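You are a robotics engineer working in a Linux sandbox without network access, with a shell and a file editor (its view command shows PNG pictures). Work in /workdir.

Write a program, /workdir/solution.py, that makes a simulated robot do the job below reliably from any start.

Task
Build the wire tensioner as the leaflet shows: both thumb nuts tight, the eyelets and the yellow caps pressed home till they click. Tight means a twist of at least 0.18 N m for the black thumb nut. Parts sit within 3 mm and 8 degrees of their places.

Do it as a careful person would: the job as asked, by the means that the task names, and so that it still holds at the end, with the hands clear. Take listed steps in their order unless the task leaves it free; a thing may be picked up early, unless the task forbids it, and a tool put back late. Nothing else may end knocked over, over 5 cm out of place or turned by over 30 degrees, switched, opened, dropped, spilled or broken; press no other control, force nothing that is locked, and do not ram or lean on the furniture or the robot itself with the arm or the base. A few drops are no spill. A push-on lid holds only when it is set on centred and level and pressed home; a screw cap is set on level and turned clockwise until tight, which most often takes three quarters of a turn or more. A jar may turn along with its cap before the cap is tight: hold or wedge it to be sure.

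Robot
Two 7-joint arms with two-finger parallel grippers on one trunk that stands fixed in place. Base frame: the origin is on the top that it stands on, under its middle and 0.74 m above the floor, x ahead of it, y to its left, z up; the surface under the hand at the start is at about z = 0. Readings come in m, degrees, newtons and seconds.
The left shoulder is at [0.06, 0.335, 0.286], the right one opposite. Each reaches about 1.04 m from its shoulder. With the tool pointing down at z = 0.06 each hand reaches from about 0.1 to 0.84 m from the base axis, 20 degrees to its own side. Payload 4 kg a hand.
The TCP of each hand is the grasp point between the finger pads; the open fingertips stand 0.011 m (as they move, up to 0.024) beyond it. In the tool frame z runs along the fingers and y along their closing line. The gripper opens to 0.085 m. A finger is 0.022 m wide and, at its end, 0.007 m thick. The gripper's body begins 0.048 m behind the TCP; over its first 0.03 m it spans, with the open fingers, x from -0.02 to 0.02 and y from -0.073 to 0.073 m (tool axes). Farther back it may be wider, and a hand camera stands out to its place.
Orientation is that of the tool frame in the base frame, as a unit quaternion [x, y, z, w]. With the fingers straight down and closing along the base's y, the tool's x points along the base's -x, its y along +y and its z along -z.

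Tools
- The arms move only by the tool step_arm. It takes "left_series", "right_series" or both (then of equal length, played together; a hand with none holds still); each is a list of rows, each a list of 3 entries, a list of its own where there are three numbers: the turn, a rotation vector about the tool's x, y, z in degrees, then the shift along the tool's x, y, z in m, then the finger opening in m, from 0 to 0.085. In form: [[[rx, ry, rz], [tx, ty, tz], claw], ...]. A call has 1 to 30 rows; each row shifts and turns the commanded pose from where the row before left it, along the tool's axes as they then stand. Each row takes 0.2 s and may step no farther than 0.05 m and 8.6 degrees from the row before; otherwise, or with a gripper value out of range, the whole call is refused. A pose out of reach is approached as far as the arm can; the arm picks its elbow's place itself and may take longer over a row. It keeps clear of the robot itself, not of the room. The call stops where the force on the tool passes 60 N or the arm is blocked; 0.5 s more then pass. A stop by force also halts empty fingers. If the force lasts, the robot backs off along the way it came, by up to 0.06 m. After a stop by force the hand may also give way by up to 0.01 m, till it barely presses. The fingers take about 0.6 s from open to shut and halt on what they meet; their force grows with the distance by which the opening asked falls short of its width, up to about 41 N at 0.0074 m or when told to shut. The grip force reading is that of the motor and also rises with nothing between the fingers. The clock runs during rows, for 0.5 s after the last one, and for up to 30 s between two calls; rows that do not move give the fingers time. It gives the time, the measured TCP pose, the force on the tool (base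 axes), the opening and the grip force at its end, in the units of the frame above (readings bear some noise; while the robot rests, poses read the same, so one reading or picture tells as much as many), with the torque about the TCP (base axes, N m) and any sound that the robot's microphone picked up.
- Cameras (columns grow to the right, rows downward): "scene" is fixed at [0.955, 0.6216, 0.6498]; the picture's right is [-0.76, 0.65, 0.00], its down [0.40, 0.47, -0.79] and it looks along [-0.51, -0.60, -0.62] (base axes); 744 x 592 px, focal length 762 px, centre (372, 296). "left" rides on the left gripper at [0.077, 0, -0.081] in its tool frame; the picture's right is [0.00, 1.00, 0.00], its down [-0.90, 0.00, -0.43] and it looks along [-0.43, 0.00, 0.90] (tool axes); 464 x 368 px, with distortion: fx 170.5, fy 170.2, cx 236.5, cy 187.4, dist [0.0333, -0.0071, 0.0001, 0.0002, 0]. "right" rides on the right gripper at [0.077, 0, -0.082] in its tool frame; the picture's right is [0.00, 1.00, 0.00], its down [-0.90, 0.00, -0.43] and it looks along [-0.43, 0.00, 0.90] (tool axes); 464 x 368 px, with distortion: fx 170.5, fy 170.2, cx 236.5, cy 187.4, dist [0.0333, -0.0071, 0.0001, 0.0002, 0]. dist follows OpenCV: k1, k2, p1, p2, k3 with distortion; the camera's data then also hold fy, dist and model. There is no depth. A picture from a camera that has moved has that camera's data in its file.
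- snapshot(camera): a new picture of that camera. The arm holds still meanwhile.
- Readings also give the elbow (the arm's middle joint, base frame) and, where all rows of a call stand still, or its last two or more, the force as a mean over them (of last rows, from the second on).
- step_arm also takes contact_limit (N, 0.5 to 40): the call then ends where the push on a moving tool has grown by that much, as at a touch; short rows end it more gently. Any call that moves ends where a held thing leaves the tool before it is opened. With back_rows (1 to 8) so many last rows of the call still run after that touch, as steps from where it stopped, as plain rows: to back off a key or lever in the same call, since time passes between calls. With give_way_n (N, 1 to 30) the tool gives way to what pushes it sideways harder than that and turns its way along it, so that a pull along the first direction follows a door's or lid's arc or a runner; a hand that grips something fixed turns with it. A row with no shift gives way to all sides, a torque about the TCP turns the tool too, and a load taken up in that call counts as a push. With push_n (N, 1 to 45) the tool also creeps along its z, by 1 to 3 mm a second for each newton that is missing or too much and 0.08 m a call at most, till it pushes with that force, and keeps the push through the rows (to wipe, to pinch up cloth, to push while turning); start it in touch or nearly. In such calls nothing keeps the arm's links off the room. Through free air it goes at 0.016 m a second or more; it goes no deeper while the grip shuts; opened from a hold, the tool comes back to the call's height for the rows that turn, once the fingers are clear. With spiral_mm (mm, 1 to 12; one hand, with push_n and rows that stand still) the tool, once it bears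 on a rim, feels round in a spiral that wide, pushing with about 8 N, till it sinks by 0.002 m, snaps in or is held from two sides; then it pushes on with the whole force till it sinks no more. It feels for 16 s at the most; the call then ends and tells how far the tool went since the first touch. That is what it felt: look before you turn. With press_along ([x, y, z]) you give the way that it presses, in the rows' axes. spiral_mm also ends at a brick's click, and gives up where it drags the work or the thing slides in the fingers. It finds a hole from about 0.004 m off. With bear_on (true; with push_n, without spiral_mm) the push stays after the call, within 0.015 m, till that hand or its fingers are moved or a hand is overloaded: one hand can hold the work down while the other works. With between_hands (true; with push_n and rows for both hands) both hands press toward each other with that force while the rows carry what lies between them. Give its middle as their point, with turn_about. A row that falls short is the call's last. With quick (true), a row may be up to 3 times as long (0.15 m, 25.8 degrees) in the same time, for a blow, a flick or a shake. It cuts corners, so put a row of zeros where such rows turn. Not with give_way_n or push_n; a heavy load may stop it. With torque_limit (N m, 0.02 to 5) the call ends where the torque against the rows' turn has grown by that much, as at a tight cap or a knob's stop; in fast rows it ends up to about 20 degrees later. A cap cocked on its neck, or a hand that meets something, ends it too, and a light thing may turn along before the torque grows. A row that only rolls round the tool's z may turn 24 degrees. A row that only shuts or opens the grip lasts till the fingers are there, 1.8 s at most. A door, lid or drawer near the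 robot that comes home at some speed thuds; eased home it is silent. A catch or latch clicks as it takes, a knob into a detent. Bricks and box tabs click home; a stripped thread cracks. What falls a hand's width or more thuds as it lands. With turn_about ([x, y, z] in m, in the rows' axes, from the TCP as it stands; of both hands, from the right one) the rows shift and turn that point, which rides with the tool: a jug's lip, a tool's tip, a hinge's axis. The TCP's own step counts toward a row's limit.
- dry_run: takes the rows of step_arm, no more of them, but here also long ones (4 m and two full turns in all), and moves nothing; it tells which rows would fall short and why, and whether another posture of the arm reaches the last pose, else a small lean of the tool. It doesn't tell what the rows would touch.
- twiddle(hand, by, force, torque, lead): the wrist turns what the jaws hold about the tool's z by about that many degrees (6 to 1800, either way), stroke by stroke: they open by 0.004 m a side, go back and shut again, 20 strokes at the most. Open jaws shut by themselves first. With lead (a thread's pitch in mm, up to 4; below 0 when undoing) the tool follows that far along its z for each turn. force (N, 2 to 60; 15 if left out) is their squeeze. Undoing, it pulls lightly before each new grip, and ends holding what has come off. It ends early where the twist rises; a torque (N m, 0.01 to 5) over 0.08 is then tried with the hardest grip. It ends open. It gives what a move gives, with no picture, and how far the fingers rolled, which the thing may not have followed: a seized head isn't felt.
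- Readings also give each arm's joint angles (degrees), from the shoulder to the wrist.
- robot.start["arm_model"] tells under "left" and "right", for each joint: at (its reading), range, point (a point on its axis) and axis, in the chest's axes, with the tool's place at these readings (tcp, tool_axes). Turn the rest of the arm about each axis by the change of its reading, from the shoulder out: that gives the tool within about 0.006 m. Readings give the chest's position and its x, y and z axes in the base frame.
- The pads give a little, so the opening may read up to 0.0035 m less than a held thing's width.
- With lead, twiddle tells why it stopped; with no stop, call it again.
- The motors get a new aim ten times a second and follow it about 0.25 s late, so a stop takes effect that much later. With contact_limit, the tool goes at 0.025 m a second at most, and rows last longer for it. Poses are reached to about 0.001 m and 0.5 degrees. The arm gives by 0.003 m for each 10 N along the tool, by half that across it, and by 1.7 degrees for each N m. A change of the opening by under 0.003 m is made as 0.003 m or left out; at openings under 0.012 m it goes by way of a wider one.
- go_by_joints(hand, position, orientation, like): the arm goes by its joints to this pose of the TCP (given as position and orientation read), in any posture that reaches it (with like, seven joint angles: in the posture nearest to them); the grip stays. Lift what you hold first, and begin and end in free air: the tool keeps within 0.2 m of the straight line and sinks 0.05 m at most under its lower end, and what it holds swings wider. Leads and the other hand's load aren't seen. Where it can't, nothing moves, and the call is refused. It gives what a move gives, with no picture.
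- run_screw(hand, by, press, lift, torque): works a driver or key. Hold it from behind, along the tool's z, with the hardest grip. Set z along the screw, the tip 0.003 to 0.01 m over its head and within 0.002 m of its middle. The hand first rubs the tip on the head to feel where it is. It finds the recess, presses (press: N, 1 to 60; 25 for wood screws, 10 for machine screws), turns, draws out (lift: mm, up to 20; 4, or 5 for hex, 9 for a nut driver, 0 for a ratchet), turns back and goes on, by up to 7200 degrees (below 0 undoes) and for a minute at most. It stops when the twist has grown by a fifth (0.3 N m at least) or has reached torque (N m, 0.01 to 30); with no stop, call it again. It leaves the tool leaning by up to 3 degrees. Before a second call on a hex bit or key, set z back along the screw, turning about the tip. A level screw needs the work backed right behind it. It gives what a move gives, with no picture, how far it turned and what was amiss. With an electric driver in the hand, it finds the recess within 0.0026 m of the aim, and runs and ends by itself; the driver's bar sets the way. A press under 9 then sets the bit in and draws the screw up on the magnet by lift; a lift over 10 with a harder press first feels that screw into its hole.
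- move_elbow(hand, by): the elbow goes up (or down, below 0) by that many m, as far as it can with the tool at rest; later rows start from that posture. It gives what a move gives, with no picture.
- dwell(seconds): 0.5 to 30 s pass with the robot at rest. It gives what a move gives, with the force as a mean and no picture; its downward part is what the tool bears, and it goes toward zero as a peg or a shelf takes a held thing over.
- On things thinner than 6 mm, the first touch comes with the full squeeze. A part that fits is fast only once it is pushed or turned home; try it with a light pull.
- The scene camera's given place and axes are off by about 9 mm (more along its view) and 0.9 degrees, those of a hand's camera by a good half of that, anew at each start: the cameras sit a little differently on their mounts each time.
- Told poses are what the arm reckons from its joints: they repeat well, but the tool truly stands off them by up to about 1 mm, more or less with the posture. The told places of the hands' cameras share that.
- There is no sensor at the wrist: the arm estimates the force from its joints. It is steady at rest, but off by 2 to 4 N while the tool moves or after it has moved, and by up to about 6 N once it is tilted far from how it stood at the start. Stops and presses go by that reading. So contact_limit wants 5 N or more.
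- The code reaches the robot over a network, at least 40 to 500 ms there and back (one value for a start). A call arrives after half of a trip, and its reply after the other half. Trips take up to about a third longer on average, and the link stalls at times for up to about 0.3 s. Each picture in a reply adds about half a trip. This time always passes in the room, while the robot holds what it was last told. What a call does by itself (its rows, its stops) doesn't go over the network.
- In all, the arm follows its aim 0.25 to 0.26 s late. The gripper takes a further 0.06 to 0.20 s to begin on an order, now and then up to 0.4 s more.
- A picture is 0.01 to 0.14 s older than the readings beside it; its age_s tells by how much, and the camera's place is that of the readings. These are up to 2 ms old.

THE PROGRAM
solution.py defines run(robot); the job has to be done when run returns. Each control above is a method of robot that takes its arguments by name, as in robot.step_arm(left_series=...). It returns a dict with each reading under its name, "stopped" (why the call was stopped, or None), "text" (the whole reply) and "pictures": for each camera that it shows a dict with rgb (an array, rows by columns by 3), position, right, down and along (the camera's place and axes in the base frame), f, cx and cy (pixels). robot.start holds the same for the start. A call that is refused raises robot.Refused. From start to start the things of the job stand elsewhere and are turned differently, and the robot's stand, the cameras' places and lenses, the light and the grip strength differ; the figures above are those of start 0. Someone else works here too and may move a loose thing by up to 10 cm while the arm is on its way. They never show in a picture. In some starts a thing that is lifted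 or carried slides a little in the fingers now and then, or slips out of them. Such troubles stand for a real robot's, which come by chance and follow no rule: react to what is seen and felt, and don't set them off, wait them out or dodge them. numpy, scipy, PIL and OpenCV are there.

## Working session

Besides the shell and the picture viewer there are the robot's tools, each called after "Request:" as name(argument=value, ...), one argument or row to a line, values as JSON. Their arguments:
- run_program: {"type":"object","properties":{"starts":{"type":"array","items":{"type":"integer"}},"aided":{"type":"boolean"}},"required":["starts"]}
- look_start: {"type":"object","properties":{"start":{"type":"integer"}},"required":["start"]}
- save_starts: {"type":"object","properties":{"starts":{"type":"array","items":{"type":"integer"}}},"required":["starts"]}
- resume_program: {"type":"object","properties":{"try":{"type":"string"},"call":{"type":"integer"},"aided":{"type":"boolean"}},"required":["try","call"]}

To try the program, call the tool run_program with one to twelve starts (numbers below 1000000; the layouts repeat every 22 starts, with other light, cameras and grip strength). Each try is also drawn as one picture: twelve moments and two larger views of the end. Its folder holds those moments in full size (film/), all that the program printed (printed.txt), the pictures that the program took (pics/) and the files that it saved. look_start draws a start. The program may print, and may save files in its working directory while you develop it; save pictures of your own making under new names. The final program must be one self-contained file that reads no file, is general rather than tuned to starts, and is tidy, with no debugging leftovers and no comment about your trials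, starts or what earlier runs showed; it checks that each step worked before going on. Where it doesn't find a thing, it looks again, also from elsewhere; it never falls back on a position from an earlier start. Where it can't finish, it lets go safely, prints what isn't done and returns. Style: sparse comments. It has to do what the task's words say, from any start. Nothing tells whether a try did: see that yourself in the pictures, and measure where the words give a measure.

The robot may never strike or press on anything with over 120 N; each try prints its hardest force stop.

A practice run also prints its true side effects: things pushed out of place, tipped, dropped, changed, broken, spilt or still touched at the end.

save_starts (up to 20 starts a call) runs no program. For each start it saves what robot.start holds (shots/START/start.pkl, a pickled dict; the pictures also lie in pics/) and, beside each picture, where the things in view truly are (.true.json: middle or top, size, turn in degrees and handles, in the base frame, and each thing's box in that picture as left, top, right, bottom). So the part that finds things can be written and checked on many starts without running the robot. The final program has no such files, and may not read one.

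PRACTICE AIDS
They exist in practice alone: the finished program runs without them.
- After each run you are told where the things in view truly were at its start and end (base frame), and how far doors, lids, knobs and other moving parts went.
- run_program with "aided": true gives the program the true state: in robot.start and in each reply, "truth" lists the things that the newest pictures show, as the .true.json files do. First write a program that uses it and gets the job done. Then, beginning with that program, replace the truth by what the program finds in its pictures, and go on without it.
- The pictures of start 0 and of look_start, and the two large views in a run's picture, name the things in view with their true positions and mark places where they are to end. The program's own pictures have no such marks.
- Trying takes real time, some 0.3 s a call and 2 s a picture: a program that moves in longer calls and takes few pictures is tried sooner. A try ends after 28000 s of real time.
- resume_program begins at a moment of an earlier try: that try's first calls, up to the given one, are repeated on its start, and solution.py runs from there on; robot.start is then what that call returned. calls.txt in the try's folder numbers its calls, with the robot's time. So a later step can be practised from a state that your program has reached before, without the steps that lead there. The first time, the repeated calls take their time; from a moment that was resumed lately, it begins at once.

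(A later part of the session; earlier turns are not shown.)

```bash
cd /workdir; cat e4.py; cat e5.py; cat e4h.py; cut -c1-300 runs/007*/printed.txt | head -40
```

```text
def run(robot):
    x=X(robot); h='left'
    go(x,'right',[.3,-.25,.3],DOWN)
    t=thing(x,'eyelet',0); c=np.array(t['centre'])+OFF; c[2]=.007; E=rz(t['yaw'])
    G=DOWN@ry(55); G=rz(180)@G
    R=E@G; print(R.round(2))
    p=c+E@[.0023,0,.004]-R[:,2]*ext(.022)
    x.move(h,claw=.04); go(x,h,p+Z*.08,R); x.snap(h,'e'); x.move(h,p+Z*.01); x.move(h,p,step=.005,contact_limit=8); x.snap(h,'e'); x.move(h,claw=0); x.snap(h,'e')
    g=E.T@(x.pose(h)[0]-c); g[1]=0
    x.move(h,p+Z*.1); x.snap(h,'e')
    E2=np.array([[0,0,-1],[0,-1,0],[-1,0,0.]]).T; print(np.linalg.det(E2))
    R=E2@G; print(R.round(2)); p=pl(-132,-35,12+12)+E2@g
    go(x,h,p+Z*.08,R); x.move(h,p+Z*.012); x.snap(h,'e'); tr(x,'eyelet')
    x.move(h,p-Z*.002,step=.002,contact_limit=6); x.snap(h,'e'); tr(x,'eyelet')
    still(x,h,8,push_n=10,spiral_mm=3,press_along=(R.T@-Z).tolist()); tr(x,'eyelet')
    still(x,h,8,push_n=30,press_along=(R.T@-Z).tolist()); x.snap(h,'e'); tr(x,'eyelet')
    x.move(h,claw=.04); x.move(h,p+Z*.08); x.snap(h,'e'); tr(x,'eyelet')
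    for name,i,z in[('disc',1,14),('pad',0,22),('pad',1,32),('disc',0,42)]:
        off=pick(x,h,name,i,.036); off[1]=0
        x.move(h,pl(-75,-35,75)+off); x.move(h,pl(-75,-35,62)+off); x.snap(h,'d')
        if name=='pad':
            for dy in(.5,1,1.5,2,3):
                print('dy',dy*(1 if i else -1))
                x.move(h,pl(-75,-35+dy*(1 if i else -1),62)+off); x.move(h,pl(-75,-35+dy*(1 if i else -1),48)+off,step=.002,contact_limit=6); x.move(h,pl(-75,-35+dy*(1 if i else -1),62)+off,step=.005)
            x.move(h,pl(-75,-35,62)+off)
        x.move(h,pl(-75,-35,z-2)+off,step=.004,contact_limit=6)
        if x.pose(h)[0][2]>(z+4)*1e-3+off[2]:
            still(x,h,5,push_n=8,spiral_mm=3)
        x.move(h,claw=.05); x.move(h,pl(-75,-35,75)+off); tr(x,name)
    x.save()
PL=np.array([.4479,.0543,.0005]); PR=rz(181)
def tw(x,h,**k):
    x.last=x.r.twiddle(hand=h,**k); x.rep('twiddle',h,*x.cmd[h]); x.cmd[h]=x.pose(h); x.claw[h]=x.last[h+'_opening']
def put(x,h,name,px,py,top,z,off,R=DOWN):
    go(x,h,pl(px,py,85)+off,R); x.move(h,pl(px,py,top+3)+off); x.snap(h,name)
    x.move(h,pl(px,py,z-2)+off,step=.003,contact_limit=6); print(name,'bottom at',round((x.pose(h)[0][2]-off[2])*1e3,1))
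    if x.pose(h)[0][2]>(top-3)*1e-3+off[2]:
        still(x,h,5,push_n=8,spiral_mm=3); print(name,'bottom at',round((x.pose(h)[0][2]-off[2])*1e3,1))
    tr(x,name)
def run(robot):
    t0=time.time()
    x=X(robot); h='left'; go(x,h,[.4,.3,.3],DOWN); x.T=robot.snapshot(camera='scene')['truth']
    off=pick(x,h,'wheel',0,.056); off[1]=0
    put(x,h,'wheel',-12,30,38.5,14,off); x.move(h,claw=.07); x.move(h,x.pose(h)[0]+Z*.08)
    R=DOWN@ry(-12)
    off=pick(x,h,'nut',0,.026,R); p=np.array([.66,.1,0]); go(x,h,p+off+Z*.08,R); x.move(h,p+off); x.move(h,claw=.04); x.move(h,p+off+Z*.08)
    x.T=robot.snapshot(camera='scene')['truth']
    off=pick(x,h,'nut',0,.026); off[1]=0
    put(x,h,'nut',-75,-35,58.5,50,off)
    tw(x,h,by=360,lead=1,torque=.25); tr(x,'nut')
    tw(x,h,by=1800,lead=1,torque=.25); tr(x,'nut')
    tw(x,h,by=1800,lead=1,torque=.25); tr(x,'nut'); tr(x,'plate')
    x.move(h,claw=.04); x.move(h,x.pose(h)[0]+Z*.04); x.snap(h,'nut')
    off=pick(x,h,'pulley',0,.032); off[1]=0
    put(x,h,'pulley',30,-42,34,14,off); x.move(h,claw=.045); x.move(h,x.pose(h)[0]+Z*.08)
    off=pick(x,h,'cap',2,.016); off[1]=0
    put(x,h,'cap',30,-42,34,26,off)
    x.loud=1
    for f in(10,20,30,40):
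        x.move(h,x.cmd[h][0]-Z*.015,step=.001,contact_limit=f); tr(x,'cap')
    x.move(h,claw=.03); x.move(h,x.pose(h)[0]+Z*.04); x.snap(h,'cap'); tr(x,'cap'); tr(x,'pulley')
    x.save(); print('real',time.time()-t0)
PL=np.array([.4493,.0539,0.0005]); PR=rz(179.93); OFF=np.array([-.0007,-.0011,0]); Z=np.array([0,0,1.])
def pl(x,y,z): return PL+PR@np.array([x,y,z])*1e-3
def still(x,h,n,**k):
    x.last=x.r.step_arm(**{h+'_series':[[[0,0,0],[0,0,0],x.claw[h]]]*n},**k); p,R=x.cmd[h]; x.rep('still',h,p,R); x.cmd[h]=x.pose(h); return x.last
def tr(x,name):
    r=x.r.snapshot(camera='scene'); print([(t['centre'],t['yaw'],t['tilt']) for t in r['truth'] if name in t['name']])
def pick(x,h,name,i,w,R=DOWN):
    t=thing(x,name,i); c=np.array(t['centre'])+OFF; c[2]=0
    p=c+Z*(.0015+.011*abs(R[2,0]))-R[:,2]*ext(w)
    x.move(h,claw=w+.012); go(x,h,p+Z*.09,R); x.move(h,p+Z*.01); x.move(h,p,step=.005); x.move(h,claw=0); off=x.pose(h)[0]-c; x.move(h,p+Z*.09); return off
go right [ 0.2995 -0.2501  0.3002] err [-0.5 -0.1  0.2] [0.  0.  0.1] F [0.7, -1.2, -0.3] op 0.0851 0.0 T [0.32, 0.34, 0.08] t 2.1 
[[-0.21  0.93 -0.29]
 [ 0.54  0.36  0.76]
 [ 0.82  0.   -0.57]]
move left [0.4647 0.2816 0.2857] err [-0.1  0.  -0.1] [0. 0. 0.] F [-0.1, -0.1, 0.1] op 0.0396 0.1 T [0.02, -0.01, 0.01] t 3.3 
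go left [0.4325 0.205  0.1049] err [0.  0.1 0.3] [0.  0.4 0. ] F [0.1, 2.5, 0.4] op 0.04 0.1 T [-0.11, -0.26, 0.11] t 19.4 
move left [0.4321 0.2051 0.0344] err [-0.4  0.2 -0.2] [ 0.1  0.3 -0. ] F [-0.5, 2.0, 0.5] op 0.04 0.0 T [0.05, -0.11, 0.19] t 20.6 
move left [0.4324 0.2052 0.0242] err [-0.1  0.3 -0.4] [-0.1  0.1  0. ] F [-1.0, 1.6, 0.4] op 0.0396 0.0 T [0.03, -0.3, 0.08] t 21.8 
move left [0.4324 0.2051 0.0245] err [-0.1  0.2 -0.1] [-0.1  0.1  0. ] F [-1.2, 1.4, 0.7] op 0.022 38.3 T [0.03, -0.3, 0.06] t 23.0 
move left [0.4321 0.2045 0.125 ] err [-0.4 -0.4  0.4] [-0.2  0.2  0.1] F [0.1, 1.7, 0.6] op 0.022 38.9 T [-0.11, -0.18, 0.15] t 24.4 
1.0
[[-0.82  0.    0.57]
 [ 0.    1.    0.  ]
 [-0.57  0.   -0.82]]
go left [0.5638 0.0883 0.1214] err [-0.  -0.4 -0. ] [-0.1 -0.  -0. ] F [-0.1, 1.2, -0.6] op 0.022 38.8 T [-0.36, -0.18, 0.22] t 30.2 
move left [0.5637 0.0891 0.0537] err [-0.1  0.4  0.3] [-0.1 -0.  -0. ] F [0.4, 1.2, -1.6] op 0.022 38.6 T [-0.3, 0.03, 0.2] t 31.2 
[([0.581, 0.09, 0.036], -180.0, 6), ([0.627, -0.156, 0.007], 51.0, 90)]
move left [0.564  0.089  0.0496] err [ 0.2  0.3 10.2] [-0.1 -0.  -0. ] F [-0.1, 1.4, 1.1] op 0.022 38.4 T [-0.22, 0.2, 0.1] t 32.9 ['stopped in row 4 (left hand): TOUCH']
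[([0.582, 0.09, 0.032], -180.0, 6), ([0.627, -0.156, 0.007], 51.0, 90)]
still left [0.5621 0.0892 0.0427] err [-1.9  0.2 -6.9] [ 0.  -5.1  0.6] F [1.6, 0.2, 0.6] op 0.022 38.9 T [-0.18, 0.16, 0.21] t 47.5 ['the left tool went since the first touch: [-0.0018, 0.0003, -0.0066]', 'stopped in row 8 (left hand): it sank and bears again, or is held from two sides; the command
[([0.581, 0.09, 0.027], -179.0, 1), ([0.627, -0.156, 0.007], 51.0, 90)]
still left [0.562  0.0885 0.0387] err [-0.1 -0.7 -4. ] [-0.1 -1.   0.2] F [-13.0, 5.2, 28.6] op 0.022 38.9 T [-0.08, -0.02, 0.25] t 49.8 ['heard: snap']
[([0.581, 0.09, 0.023], -179.0, 0), ([0.627, -0.156, 0.007], 51.0, 90)]
move left [0.5622 0.0884 0.0386] err [ 0.2 -0.1 -0.1] [-0.   0.1  0.1] F [0.9, 1.5, -1.1] op 0.04 0.1 T [-0.23, -0.03, 0.14] t 51.6 
move left [0.5672 0.0894 0.107 ] err [  3.4   0.7 -14.4] [-0.2  1.  -0.1] F [1.2, 0.7, -0.6] op 0.04 0.1 T [-0.34, 0.2, 0.27] t 52.9 
[([0.581, 0.09, 0.023], -179.0, 0), ([0.627, -0.156, 0.007], 51.0, 90)]
move left [0.5674 0.089  0.1068] err [  3.6   0.3 -14.6] [-0.2  0.9  0.1] F [1.5, 0.8, -0.7] op 0.048 0.1 T [-0.35, 0.25, 0.27] t 54.1 
go left [0.6971 0.2062 0.114 ] err [-0.2  0.3 -0.2] [ 0.  -0.2  0. ] F [-0.4, 0.1, -0.1] op 0.048 0.0 T [0.04, -0.06, 0.1] t 59.5 
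move left [0.6973 0.2062 0.0343] err [0.  0.3 0.1] [ 0.  -0.2 -0.1] F [-0.7, 0.7, 2.6] op 0.048 0.0 T [0.05, -0.19, 0.04] t 60.5 
move left [0.6971 0.2061 0.0244] err [-0.2  0.2  0.2] [ 0.  -0.2 -0.1] F [-0.1, -0.4, 2.0] op 0.048 0.0 T [0.23, -0.07, -0.02] t 61.7 
move left [0.6972 0.2062 0.0245] err [-0.1  0.3  0.3] [ 0.  -0.2 -0.1] F [-0.1, -0.3, 1.5] op 0.0361 38.7 T [0.21, -0.04, -0.02] t 63.4 
move left [0.6969 0.206  0.1145] err [-0.4  0.1  0.3] [ 0.  -0.1  0. ] F [-0.6, 0.2, -1.3] op 0.0361 38.7 T [0.02, -0.12, -0.08] t 64.4 
move left [0.524  0.0888 0.1004] err [-0.2 -0.   0.4] [ 0.1 -0.3  0. ] F [-0.1, 1.0, -0.2] op 0.0361 38.7 T [0.02, 0.03, -0.02] t 66.0 
move left [0.5239 0.0891 0.087 ] err [-0.3  0.3  0. ] [ 0.  -0.2  0. ] F [-0.6, 0.7, 0.8] op 0.0361 38.7 T [-0.06, 0.0, 0.11] t 66.7 
move left [0.5237 0.0896 0.0804] err [-0.5  0.8 43.4] [ 0.  -0.2 -0.1] F [-1.4, 0.2, 1.6] op 0.0361 38.4 T [0.03, -0.08, 0.09] t 68.3 ['stopped in row 4 (left hand): TOUCH']
still left [0.5217 0.0902 0.0383] err [ -2.    0.6 -42.1] [-0.2 -1.   0.1] F [-0.6, 0.2, 0.9] op 0.0361 38.9 T [0.03, -0.2, -0.09] t 78.1 ['the left tool went since the first touch: [-0.0017, 0.0008, 0.0]', 'stopped in row 5 (left hand): it sank and bears again, or is held from two sides; the comman
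move left [0.5217 0.0902 0.0383] err [0. 0. 0.] [-0.1 -0.  -0. ] F [-0.2, 0.3, 0.8] op 0.0499 0.1 T [0.03, -0.21, -0.09] t 79.1 
move left [0.5246 0.0888 0.1007] err [ 0.4 -0.   0.7] [-0.1 -0.  -0. ] F [-1.0, -0.4, 0.5] op 0.0499 0.0 T [0.15, -0.14, -0.05] t 80.1 
[([0.514, -0.15, 0.004], -68.0, 0), ([0.523, 0.091, 0.018], -180.0, 0)]
move left [0.5246 0.089  0.1003] err [0.4 0.2 0.3] [0. 0. 0.] F [-0.5, -0.2, 0.4] op 0.0499 0.1 T [0.09, -0.07, -0.03] t 81.0 
```

```bash
cd /workdir; for r in 008_start11 009_start11 010_start11 011_start11; do echo == $r; (cat runs/$r/log.txt 2>/dev/null || cat runs/$r/printed.txt) | cut -c1-290 | head -24; done; grep -l dry_run *.py runs/*/solution.py; cat ns.py | head -30
```

```text
== 008_start11
go l [0.4    0.3002 0.3003] err [0.  0.2 0.3] [ 0.1 -0.2 -0.1] F [-0.4, 1.4, 0.6] op 0.0504 0.1 T [-0.24, -0.05, 0.12] t 208.8 
go l [ 0.5528 -0.0782  0.1107] err [-0.5 -0.1 -0.4] [ 0.   0.2 -0.1] F [-1.1, 0.9, 0.3] op 0.0684 0.0 T [-0.16, -0.21, 0.1] t 213.2 
go l [0.4603 0.0242 0.107 ] err [ 0.1 -0.3 -0. ] [-0.1  0.2  0.1] F [0.1, 0.1, -0.9] op 0.0557 38.8 T [-0.16, -0.17, 0.11] t 220.6 
move l [0.4595 0.0248 0.0495] err [-0.7  0.3 15.5] [0.  0.2 0.1] F [-1.2, 0.9, -0.7] op 0.0557 38.8 T [0.01, -0.18, 0.1] t 223.7 ['stopped in row 7 (left hand): TOUCH']
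wheel bottom at 28.0
[([0.461, 0.025, 0.036], -6.0, 0)]
go l [0.7481 0.0081 0.1166] err [-0.3  0.2 -0.2] [0.2 0.2 0.3] F [-1.6, 0.1, -0.3] op 0.0376 0.0 T [0.1, -0.18, 0.16] t 230.5 
go l [0.6546 0.1003 0.108 ] err [0.1 0.4 0.4] [-0.1 -0.2  0.2] F [-0.3, 1.2, 0.3] op 0.0255 38.7 T [-0.14, -0.21, 0.12] t 237.2 
go l [0.6598 0.1004 0.1153] err [0.5 0.5 0.2] [ 0.1  0.1 -0.1] F [-2.1, -0.7, 0.4] op 0.0376 0.0 T [0.13, -0.39, 0.12] t 243.9 
go l [0.5219 0.091  0.1115] err [-0.4  0.4  0.3] [0.1 0.  0.1] F [-0.5, 0.9, -0.5] op 0.0255 38.4 T [-0.02, -0.21, 0.22] t 250.4 
move l [0.5217 0.0909 0.0815] err [-0.6  0.3  7.3] [0.1 0.  0. ] F [-1.1, 0.7, 1.7] op 0.0255 38.6 T [-0.04, -0.29, 0.02] t 252.8 ['stopped in row 5 (left hand): TOUCH']
nut bottom at 55.8
still l [0.5199 0.0923 0.0808] err [-1.8  1.4 -0.7] [-0.6  0.3 -1.1] F [-8.4, -4.5, 8.4] op 0.0253 38.5 T [-0.02, 0.11, 0.15] t 269.8 ['the left tool went since the first touch: [-0.0015, 0.0013, -0.0006]']
nut bottom at 55.1
[([0.521, 0.093, 0.064], 73.0, 0), ([0.822, 0.099, 0.008], -39.0, 0)]
twiddle l [0.5204 0.092  0.08  ] err [ 0.5 -0.3 -0.8] [ 0.5 -0.9  1.1] F [-1.1, 1.0, 1.5] op 0.0385 0.0 T [-0.07, -0.21, -0.07] t 301.9 ['fingers rolled: 360.0', 'strokes: 4']
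[([0.521, 0.093, 0.063], 75.0, 0), ([0.822, 0.099, 0.008], -39.0, 0)]
twiddle l [0.5208 0.0922 0.079 ] err [ 0.4  0.2 -1. ] [ 2.000e-01  1.000e-01 -1.699e+02] F [-1.4, 0.0, 0.2] op 0.0385 0.2 T [0.19, -0.1, 0.04] t 363.8 ['fingers rolled: 890.0', 'strokes: 6']
[([0.521, 0.093, 0.06], -94.0, 0), ([0.822, 0.099, 0.008], -39.0, 0)]
twiddle l [0.5199 0.0923 0.0761] err [-0.9  0.1 -2.9] [ 0.5 -0.4  0.1] F [-0.6, 0.6, -0.8] op 0.0385 0.0 T [-0.02, 0.06, 0.08] t 435.9 ['fingers rolled: 900.0', 'strokes: 6']
[([0.521, 0.093, 0.058], 85.0, 0), ([0.822, 0.099, 0.008], -39.0, 0)]
[([0.447, 0.057, 0.029], -179.0, 0)]
go l [0.2504 0.0924 0.1147] err [ 0.1 -0.5  0.1] [ 0.1  0.  -0.1] F [-1.2, 1.4, -0.6] op 0.0444 0.2 T [-0.22, -0.17, -0.08] t 448.9 
go l [0.4173 0.0963 0.1095] err [ 0.2  0.5 -0.5] [ 0.1  0.  -0.1] F [-0.9, 1.0, 0.5] op 0.0317 39.1 T [0.07, -0.35, 0.1] t 455.6 
== 009_start11
begin 1798492859.663269
move l [0.6742 0.0568 0.1025] err [-0.1 -0.1 -1.7] [ 0.  -0.1 -0.1] F [1.0, 0.4, 0.7] op 0.0337 0.1 T [-0.05, 0.13, 0.07] t 6.7 real 8 ['stopped in row 2 (left hand): the held thing left the tool; the commanded pose is now the measured one']
move l [0.6744 0.0568 0.1027] err [0.2 0.  0.2] [0.1 0.1 0. ] F [1.1, 0.5, 0.9] op 0.0337 0.1 T [-0.05, 0.13, 0.07] t 7.5 real 8 
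move l [0.6744 0.0568 0.1026] err [0.2 0.  0.1] [0.1 0.1 0. ] F [1.1, 0.4, 0.9] op 0.0304 0.0 T [-0.04, 0.14, 0.07] t 8.8 real 10 
move l [0.6744 0.0568 0.1026] err [0.2 0.  0.1] [0.1 0.1 0. ] F [1.1, 0.3, 0.9] op 0.0275 0.2 T [-0.03, 0.13, 0.07] t 10.1 real 11 
wheel bottom at 14.1
move l [0.4623 0.0243 0.0625] err [0.4 0.4 7.9] [0.1 0.  0. ] F [-0.9, 0.9, 0.7] op 0.0255 38.6 T [-0.2, -0.2, 0.1] t 49.4 real 64 ['stopped in row 5 (left hand): TOUCH']
nut bottom at 36.4
[([0.45, 0.055, 0.029], -180.0, 0), ([0.463, 0.025, 0.045], 73.0, 0)]
roll 64.1 j7 100.9->152.6 l [0.4623 0.0242 0.0635] err [0. 0. 0.] [0. 0. 0.] F [-0.8, 0.9, 2.5] op 0.026 23.3 T [-0.08, -0.15, 0.05] t 51.1 real 68 
roll -320 j7 152.6->-75.3 l [0.4625 0.0238 0.0631] err [0. 0. 0.] [0. 0. 0.] F [-1.2, -0.1, 0.8] op 0.0341 0.0 T [0.06, -0.24, 0.0] t 56.7 real 74 
roll 320 j7 -75.3->-19.8 l [0.4631 0.0243 0.0621] err [0. 0. 0.] [0. 0. 0.] F [-0.5, 1.3, 0.1] op 0.0255 1.7 T [-0.12, -0.22, 0.14] t 59.9 real 79 ['stopped in row 7 (left hand): the torque grew by the amount asked; the commanded pose is now the measured one']
[([0.45, 0.055, 0.029], -180.0, 0), ([0.463, 0.025, 0.044], -23.0, 0)]
roll -90 j7 -19.8->-77.2 l [0.4626 0.0243 0.0623] err [0. 0. 0.] [0. 0. 0.] F [0.3, 0.4, 0.5] op 0.0343 0.1 T [-0.19, -0.02, 0.02] t 62.4 real 83 
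roll 5 j7 -77.2->-72.8 l [0.4618 0.0239 0.0618] err [0. 0. 0.] [0. 0. 0.] F [-3.2, 0.9, 0.4] op 0.0253 38.4 T [-0.28, -0.08, 0.08] t 64.4 real 86 
roll 5 j7 -72.8->-68.6 l [0.4617 0.0239 0.0618] err [0. 0. 0.] [0. 0. 0.] F [-2.9, -0.5, 0.4] op 0.0253 39.3 T [-0.03, 0.03, 0.18] t 65.4 real 88 
[([0.45, 0.055, 0.029], -180.0, 0), ([0.463, 0.025, 0.044], -33.0, 0)]
roll 5 j7 -68.6->-64.2 l [0.4617 0.024  0.0618] err [0. 0. 0.] [0. 0. 0.] F [-4.6, -1.7, 0.5] op 0.0253 38.7 T [-0.02, -0.11, 0.14] t 66.5 real 91 
roll 5 j7 -64.2->-60.0 l [0.4616 0.024  0.0617] err [0. 0. 0.] [0. 0. 0.] F [-4.2, 1.3, 2.5] op 0.0253 39.5 T [-0.29, -0.08, 0.3] t 67.5 real 93 
[([0.45, 0.055, 0.029], -180.0, 0), ([0.463, 0.025, 0.044], -43.0, 0)]
roll 5 j7 -60.0->-55.7 l [0.4616 0.024  0.0617] err [0. 0. 0.] [0. 0. 0.] F [-5.4, 0.9, 1.0] op 0.0253 38.2 T [-0.23, -0.28, 0.27] t 68.6 real 96 
roll 5 j7 -55.7->-51.1 l [0.4615 0.024  0.0617] err [0. 0. 0.] [0. 0. 0.] F [-4.7, 1.9, 2.9] op 0.0253 38.8 T [-0.3, -0.07, 0.19] t 69.6 real 97 
[([0.45, 0.055, 0.029], -180.0, 0), ([0.463, 0.025, 0.044], -53.0, 0)]
roll 5 j7 -51.1->-47.0 l [0.4615 0.0241 0.0617] err [0. 0. 0.] [0. 0. 0.] F [-4.6, 1.2, 1.8] op 0.0253 38.9 T [-0.35, -0.17, 0.21] t 70.8 real 100 
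== 010_start11
torque 0.12
go r [ 0.35   -0.2504  0.2998] err [ 0.  -0.4 -0.2] [-0.2 -0.1 -0.1] F [0.5, -1.3, -0.6] op 0.0851 0.0 T [0.31, 0.32, 0.06] t 2.1 real 2 
go l [0.3996 0.2504 0.3001] err [-0.4  0.4  0.1] [0.1 0.1 0.1] F [-0.3, 0.9, 0.3] op 0.0851 0.1 T [-0.1, -0.21, 0.01] t 5.5 real 5 
wheel bottom at 14.0
move l [0.4603 0.0247 0.0623] err [-0.5  0.8  7.9] [ 0.1 -0.1  0. ] F [-0.3, 0.0, 1.9] op 0.0255 38.7 T [0.09, -0.06, 0.0] t 38.1 real 50 ['stopped in row 5 (left hand): TOUCH']
nut bottom at 36.4
[([0.45, 0.055, 0.029], 180.0, 0), ([0.462, 0.025, 0.045], 74.0, 0)]
[24.7, 44.6, -20.7, 92.6, 20.2, 46.5, 126.1]
twiddle 800 0.12 l [0.4614 0.0242 0.0609] err [ 1.1 -0.5 -1.4] [ -0.2   0.2 -60.1] F [-0.8, 1.0, 1.2] op 0.0385 0.1 T [-0.07, -0.26, 0.09] t 97.3 real 142 ['fingers rolled: 780.0', 'strokes: 5']
[8.2, 55.2, -52.2, 91.8, 49.4, 58.5, 164.2]
[([0.45, 0.055, 0.029], 180.0, 0), ([0.462, 0.025, 0.042], 15.0, 0)]
twiddle 800 0.12 l [0.4612 0.0242 0.0591] err [ 0.9 -0.5 -3.2] [-0.  -0.9 39. ] F [0.3, -0.6, 0.4] op 0.0385 0.0 T [0.04, -0.04, 0.06] t 167.1 real 244 ['fingers rolled: 800.0', 'strokes: 6']
[19.0, 47.3, -31.2, 92.8, 31.6, 48.6, 77.6]
[([0.45, 0.055, 0.029], 180.0, 0), ([0.462, 0.025, 0.04], -66.0, 0)]
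twiddle 800 0.12 l [0.4611 0.0243 0.0577] err [ 0.8 -0.4 -4.6] [-0.4 -1.  72.4] F [-1.2, 0.2, -0.3] op 0.0385 0.0 T [-0.06, -0.17, 0.15] t 222.5 real 335 ['fingers rolled: 550.0', 'strokes: 6', 'stopped: the twist at the wrist rose to the torque asked for']
[23.4, 45.5, -23.4, 93.0, 24.2, 46.2, 50.1]
[([0.45, 0.055, 0.029], 180.0, 0), ([0.462, 0.025, 0.039], 88.0, 0)]
twiddle 90 0.12 l [0.461  0.0244 0.0574] err [ 0.7 -0.3 -4.9] [-0.4 -1.1 69.1] F [-1.4, -0.2, 1.0] op 0.0385 0.0 T [0.03, -0.36, 0.06] t 234.2 real 354 ['fingers rolled: 2.0', 'strokes: 2', 'stopped: the twist at the wrist rose to the torque asked for']
[23.0, 45.6, -24.1, 93.1, 25.2, 46.3, 52.6]
[([0.45, 0.055, 0.029], 180.0, 0), ([0.462, 0.025, 0.039], 84.0, 0)]
twiddle 90 0.3 l [0.4611 0.0245 0.0573] err [ 0.8 -0.2 -5. ] [-0.4 -0.9 57.2] F [-1.7, 0.8, 1.1] op 0.0385 0.0 T [-0.16, -0.21, 0.1] t 246.2 real 373 ['fingers rolled: 2.0', 'strokes: 2', 'stopped: the twist at the wrist rose to the torque asked for']
[21.1, 46.3, -27.3, 93.3, 28.2, 46.7, 62.1]
[([0.45, 0.055, 0.029], 180.0, 0), ([0.462, 0.025, 0.039], 75.0, 0)]
twiddle 90 0.45 l [0.4616 0.0251 0.0571] err [ 1.3  0.4 -5.2] [-0.5 -0.8 47.9] F [-0.4, 0.2, -0.1] op 0.0387 0.1 T [-0.1, 0.12, -0.04] t 257.8 real 392 ['fingers rolled: 8.0', 'strokes: 2', 'stopped: the twist at the wrist rose to the torque asked for']
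== 011_start11
elbow 0.2 [-41.0, 39.1, -84.5, 91.5, 39.1, 85.4, 134.4] -> [0.1, 15.3, -8.6, 92.9, 2.4, 72.0, 171.0] [0.2491, 0.5089, 0.6172] [0.17, 0.3351, 0.6919] dt 3.3 [-0.0003 -0.0003 -0.0002] None ['left hand out of reach, approached as far as the arm can: row 1']
elbow 0.2 [0.1, 15.3, -8.6, 92.9, 2.4, 72.0, 171.0] -> [0.1, 15.3, -8.6, 92.8, 2.4, 72.0, 170.9] [0.17, 0.3351, 0.6919] [0.17, 0.3351, 0.6919] dt 0.9 [0.     0.0002 0.0001] None ['left hand out of reach, approached as far as the arm can: row 1']
elbow 0.2 [4.2, 23.3, -36.0, 87.5, 14.1, 73.9, 138.2] -> [10.4, 21.5, -26.3, 87.7, 9.9, 73.1, 142.1] [0.2232, -0.3248, 0.6738] [0.21, -0.3081, 0.678] dt 1.2 [-0.0001  0.      0.    ] None ['right hand out of reach, approached as far as the arm can: row 1']
move l [0.3828 0.4141 0.2991] err [ 2.8 -5.9 -0.9] [ 0.2 -0.3  2.6] F [0.4, 0.7, 0.2] op 0.0851 0.1 T [-0.19, -0.03, -0.12] t 8.5 real 7 ['left hand out of reach, approached as far as the arm can: row 8 (row 8: joint 6, 7 at its end (1 is at the shoulder); short by 0.007 m and 3.0 degrees)
move l [0.3821 0.4129 0.2992] err [ 2.1 -7.1 -0.8] [ 0.1 -0.4 92.1] F [-0.4, 1.2, 0.5] op 0.0851 0.0 T [-0.19, -0.1, -0.08] t 9.3 real 8 ['left hand out of reach, approached as far as the arm can: row 1 (row 1: joint 6, 7 at its end (1 is at the shoulder); short by 0.001 m and 7.0 degrees)
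elbow 0.1 [-56.7, 66.2, -127.5, 102.3, 55.1, 117.5, 175.6] -> [-56.7, 66.2, -127.5, 102.3, 55.1, 117.5, 175.6] [0.257, 0.6591, 0.4599] [0.257, 0.6591, 0.4599] dt 0.9 [ 0.      0.     -0.0001] None ['left hand out of reach, approached as far as the arm can: row 1']
elbow 0.1 [60.2, 28.7, 3.9, 99.5, -2.4, 51.9, -15.5] -> [60.1, 28.6, 3.8, 99.6, -2.4, 51.8, -15.3] [0.165, -0.1569, 0.655] [0.165, -0.1569, 0.655] dt 0.9 [ 0.0001 -0.0003 -0.0001] None ['right hand out of reach, approached as far as the arm can: row 1']
{'name': 'orange dancer arm', 'centre': [0.16, 0.168, 0.016], 'size': [0.103, 0.02, 0.032], 'yaw': -150.0, 'tilt': 0, 'foot_top_z': [0.0, 0.032]}
elbow 0.1 [67.9, 37.7, 30.0, 97.9, -23.2, 50.6, -83.4] -> [62.2, 36.3, 20.8, 97.7, -16.0, 48.9, -89.6] [0.164, -0.092, 0.6171] [0.182, -0.1111, 0.6241] dt 1.2 [-0.0001  0.0005  0.0005] None ['right hand out of reach, approached as far as the arm can: row 1']
[('plate', [0.45, 0.055, 0.029], 180.0, 0), ('arm', [0.364, 0.043, 0.066], 125.0, 0)]
[('plate', [0.45, 0.055, 0.029], -180.0, 0), ('arm', [0.365, 0.044, 0.028], 125.0, 0)]
bottom 0.013235098525495544
[('plate', [0.45, 0.055, 0.029], -180.0, 0), ('arm', [0.365, 0.044, 0.028], 125.0, 0)]
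[109.98058794 -24.49876561  27.5       ]
e1.py
runs/004_start11/solution.py
import re,sys,pickle
from xl import *; from am import AM
K={h:Kin(AM[h],np.array([0,0,.2858])) for h in AM}
def sim(k,q,p1,R1,W=np.ones(7)):
    p0,R0=[a[0] for a in k.fk(q)[:2]]; rv=Rot.from_matrix(R0.T@R1).as_rotvec(); n=int(max(np.linalg.norm(p1-p0)/.004,np.linalg.norm(rv)/.02))+2
    for i in range(1,n+1):
        p=p0+(p1-p0)*i/n; R=R0@Rot.from_rotvec(rv*i/n).as_matrix()
        c,C,P,A=k.fk(q); e=np.r_[p-c[0],Rot.from_matrix(R@C[0].T).as_rotvec()]
        J=np.c_[np.cross(A[0],c-P[0]),A[0]].T
        q=q+W*(J.T@np.linalg.solve((J*W)@J.T+1e-6*np.eye(6),e))
    return q
for run in['004_start11','006_start11']:
    prev={h:np.radians(AM[h]['at']) for h in AM}
    for l in open(f'runs/{run}/printed.txt'):
        m=re.match(r'(move|go) (left|right).* J (\[[^]]*\])',l)
        if not m: continue
        h=m[2]; q=np.radians(eval(m[3]))
        if m[1]=='move' and np.abs(q-prev[h]).max()>.06:
            p,R=[a[0] for a in K[h].fk(q)[:2]]; s=sim(K[h],prev[h],p,R)
            print(h[0],np.degrees(prev[h]).round(0),'d',np.degrees(q-prev[h]).round(0),'miss',np.degrees(q-s).round(0),((K[h].fk(q)[2][0,3]-K[h].fk(s)[2][0,3])*1e3).round(0))
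        prev[h]=q
```

```bash
cd /workdir; grep -n -A8 -B2 dry_run runs/004_start11/solution.py | head -40; head -c 1800 runs/004_start11/printed.txt; echo; grep -i "twiddle" runs/010_start33/log.txt runs/010_start55/log.txt | cut -c1-330 | sed 's/err.*op/op/' | tail -16
```

```text
41-    print(r['text'])
42-    t=time.time(); r=x.snap('left'); print(time.time()-t, r['text'])
43:    print(robot.dry_run(left_series=[[[0,0,0],[-.6,0,0],.085]])['text'])
44:    print(robot.dry_run(left_series=[[[0,0,0],[.42,0,0.2],.085]])['text'])
45:    print(robot.dry_run(left_series=[[[0,0,90],[0,0,0],.085]]))
46:    print(robot.dry_run(left_series=[[[0,0,-90],[0,0,0],.085]])['text'])
47-    x.move('right',[.3,-.35,.35],DOWN)
48-    R=DOWN@ry(25)
49-    x.move('left',[.45,.06,.15],R);x.snap('left','plate')
50-    x.move('left',[.55,.06,.07],DOWN);x.snap('left','post')
51-    x.move('left',[.45,.22,.08],DOWN)
52-    x.move('left',[.427,.222,.03],DOWN);x.snap('left','eyelet')
53-    x.move('left',[.427,.222,.03],DOWN,claw=0);x.snap('left','closed')
54-    x.move('left',[.427,.222,.1],DOWN,claw=.085)
['Refused', 'start']
move left [0.45 0.06 0.25] err [-0.1  1.3  0.6] [ 0.   -0.11 -0.11] F [-0.5, 1.1, -0.3] J [-2.9, 43.1, -71.5, 83.4, 40.9, 82.4, 111.1] t 2.3
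1.703660011291504 ['stopped', 'text', 'time', 'left_position', 'left_orientation', 'left_ft_force', 'left_wrist_torque', 'left_opening', 'left_grasp_force', 'left_joint angles', 'left_elbow', 'right_position', 'right_orientation', 'right_ft_force', 'right_wrist_torque', 'right_opening', 'right_grasp_force', 'right_joint angles', 'right_elbow', "left joints allow a turn about the tool's z of", 'chest position', 'chest axes', 'truth', 'pictures'] []
time: 2.3
left_position: [0.4499, 0.0613, 0.2506]
left_orientation: [0.001, 1.0, 0.0, 0.001]
left_ft_force: [-0.5, 1.1, -0.3]
left_wrist_torque: [-0.26, -0.08, 0.06]
left_opening: 0.0851
left_grasp_force: 0.1
left_joint angles: [-2.9, 43.1, -71.5, 83.4, 40.9, 82.4, 111.1]
left_elbow: [0.3421, 0.3539, 0.5971]
right_position: [0.4439, -0.1187, 0.278]
right_orientation: [-0.001, 1.0, -0.001, 0.001]
right_ft_force: [0.1, -0.2, -0.1]
right_wrist_torque: [-0.01, -0.02, -0.01]
right_opening: 0.0851
right_grasp_force: 0.0
right_joint angles: [4.2, 23.3, -36.0, 87.5, 14.1, 73.9, 138.2]
right_elbow: [0.2232, -0.3248, 0.6738]
left joints allow a turn about the tool's z of: [80.0, -330.0]
chest position: [0.0, 0.0001, 0.2858]
chest axes: [[1.0, 0.0, 0.0], [0.0, 1.0, 0.0], [0.0, 0.0, 1.0]]
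0.6185824871063232 taken
left hand would fall short: row 1 (row 1: joint 4 at its end (1 is at the shoulder); short by 0.361 m and 0.0 degrees; no clear posture reaches the last pose from here)
left hand would fall short: row 1 (row 1: the arm would meet the robot's body; short by 0.026 m and 0.0 degrees; no clear posture reaches the last pose from here)
{'stopped': None, 'text': 'every row is i
runs/010_start33/log.txt:twiddle 800 0.22 l [0.4614 0.0244 0.0597] op 0.0384 0.1 T [-0.44, -0.03, 0.07] t 173.2 real 248 ['fingers rolled: 800.0', 'strokes: 6']
runs/010_start33/log.txt:twiddle 800 0.22 l [0.4615 0.0243 0.0575] opped: the twist at the wrist rose to the torque asked for']
runs/010_start33/log.txt:twiddle 90 0.22 l [0.4619 0.0248 0.0575] opped: the twist at the wrist rose to the torque asked for']
runs/010_start33/log.txt:twiddle 90 0.3 l [0.4621 0.0251 0.0572] opped: the twist at the wrist rose to the torque asked for']
runs/010_start33/log.txt:twiddle 90 0.45 l [0.4628 0.0246 0.0571] opped: the twist at the wrist rose to the torque asked for']
runs/010_start33/log.txt:twiddle 90 0.6 l [0.4614 0.0242 0.0571] op 0.0384 0.0 T [-0.22, -0.12, 0.17] t 282.1 real 428 ['fingers rolled: 90.0', 'strokes: 2']
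runs/010_start33/log.txt:twiddle 90 0.9 l [0.4616 0.0241 0.057 ] op 0.0384 0.1 T [-0.18, -0.17, 0.04] t 298.2 real 452 ['fingers rolled: 90.0', 'strokes: 2']
runs/010_start33/log.txt:twiddle 90 1.5 l [0.4619 0.0237 0.0573] op 0.0384 0.1 T [-0.1, -0.05, 0.08] t 312.2 real 473 ['fingers rolled: 90.0', 'strokes: 2']
runs/010_start55/log.txt:twiddle 800 0.4 l [0.461  0.0255 0.06  ] op 0.0383 0.0 T [0.03, -0.05, -0.11] t 107.7 real 158 ['fingers rolled: 780.0', 'strokes: 5']
runs/010_start55/log.txt:twiddle 800 0.4 l [0.4617 0.0248 0.0585] op 0.0383 0.1 T [0.11, -0.09, 0.07] t 177.3 real 258 ['fingers rolled: 800.0', 'strokes: 6']
runs/010_start55/log.txt:twiddle 800 0.4 l [0.4612 0.0262 0.0572] opped: the twist at the wrist rose to the torque asked for']
runs/010_start55/log.txt:twiddle 90 0.4 l [0.4614 0.0258 0.0569] opped: the twist at the wrist rose to the torque asked for']
runs/010_start55/log.txt:twiddle 90 0.45 l [0.4614 0.0252 0.0569] opped: the twist at the wrist rose to the torque asked for']
runs/010_start55/log.txt:twiddle 90 0.6 l [0.4616 0.0251 0.0561] op 0.0383 0.0 T [-0.08, -0.14, 0.13] t 274.6 real 413 ['fingers rolled: 90.0', 'strokes: 2']
runs/010_start55/log.txt:twiddle 90 0.9 l [0.4612 0.0253 0.0565] op 0.0383 0.0 T [0.11, 0.01, 0.08] t 297.6 real 444 ['fingers rolled: 90.0', 'strokes: 2']
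runs/010_start55/log.txt:twiddle 90 1.5 l [0.4608 0.0255 0.0567] op 0.0383 0.0 T [-0.04, -0.31, -0.04] t 312.0 real 465 ['fingers rolled: 90.0', 'strokes: 2']
```

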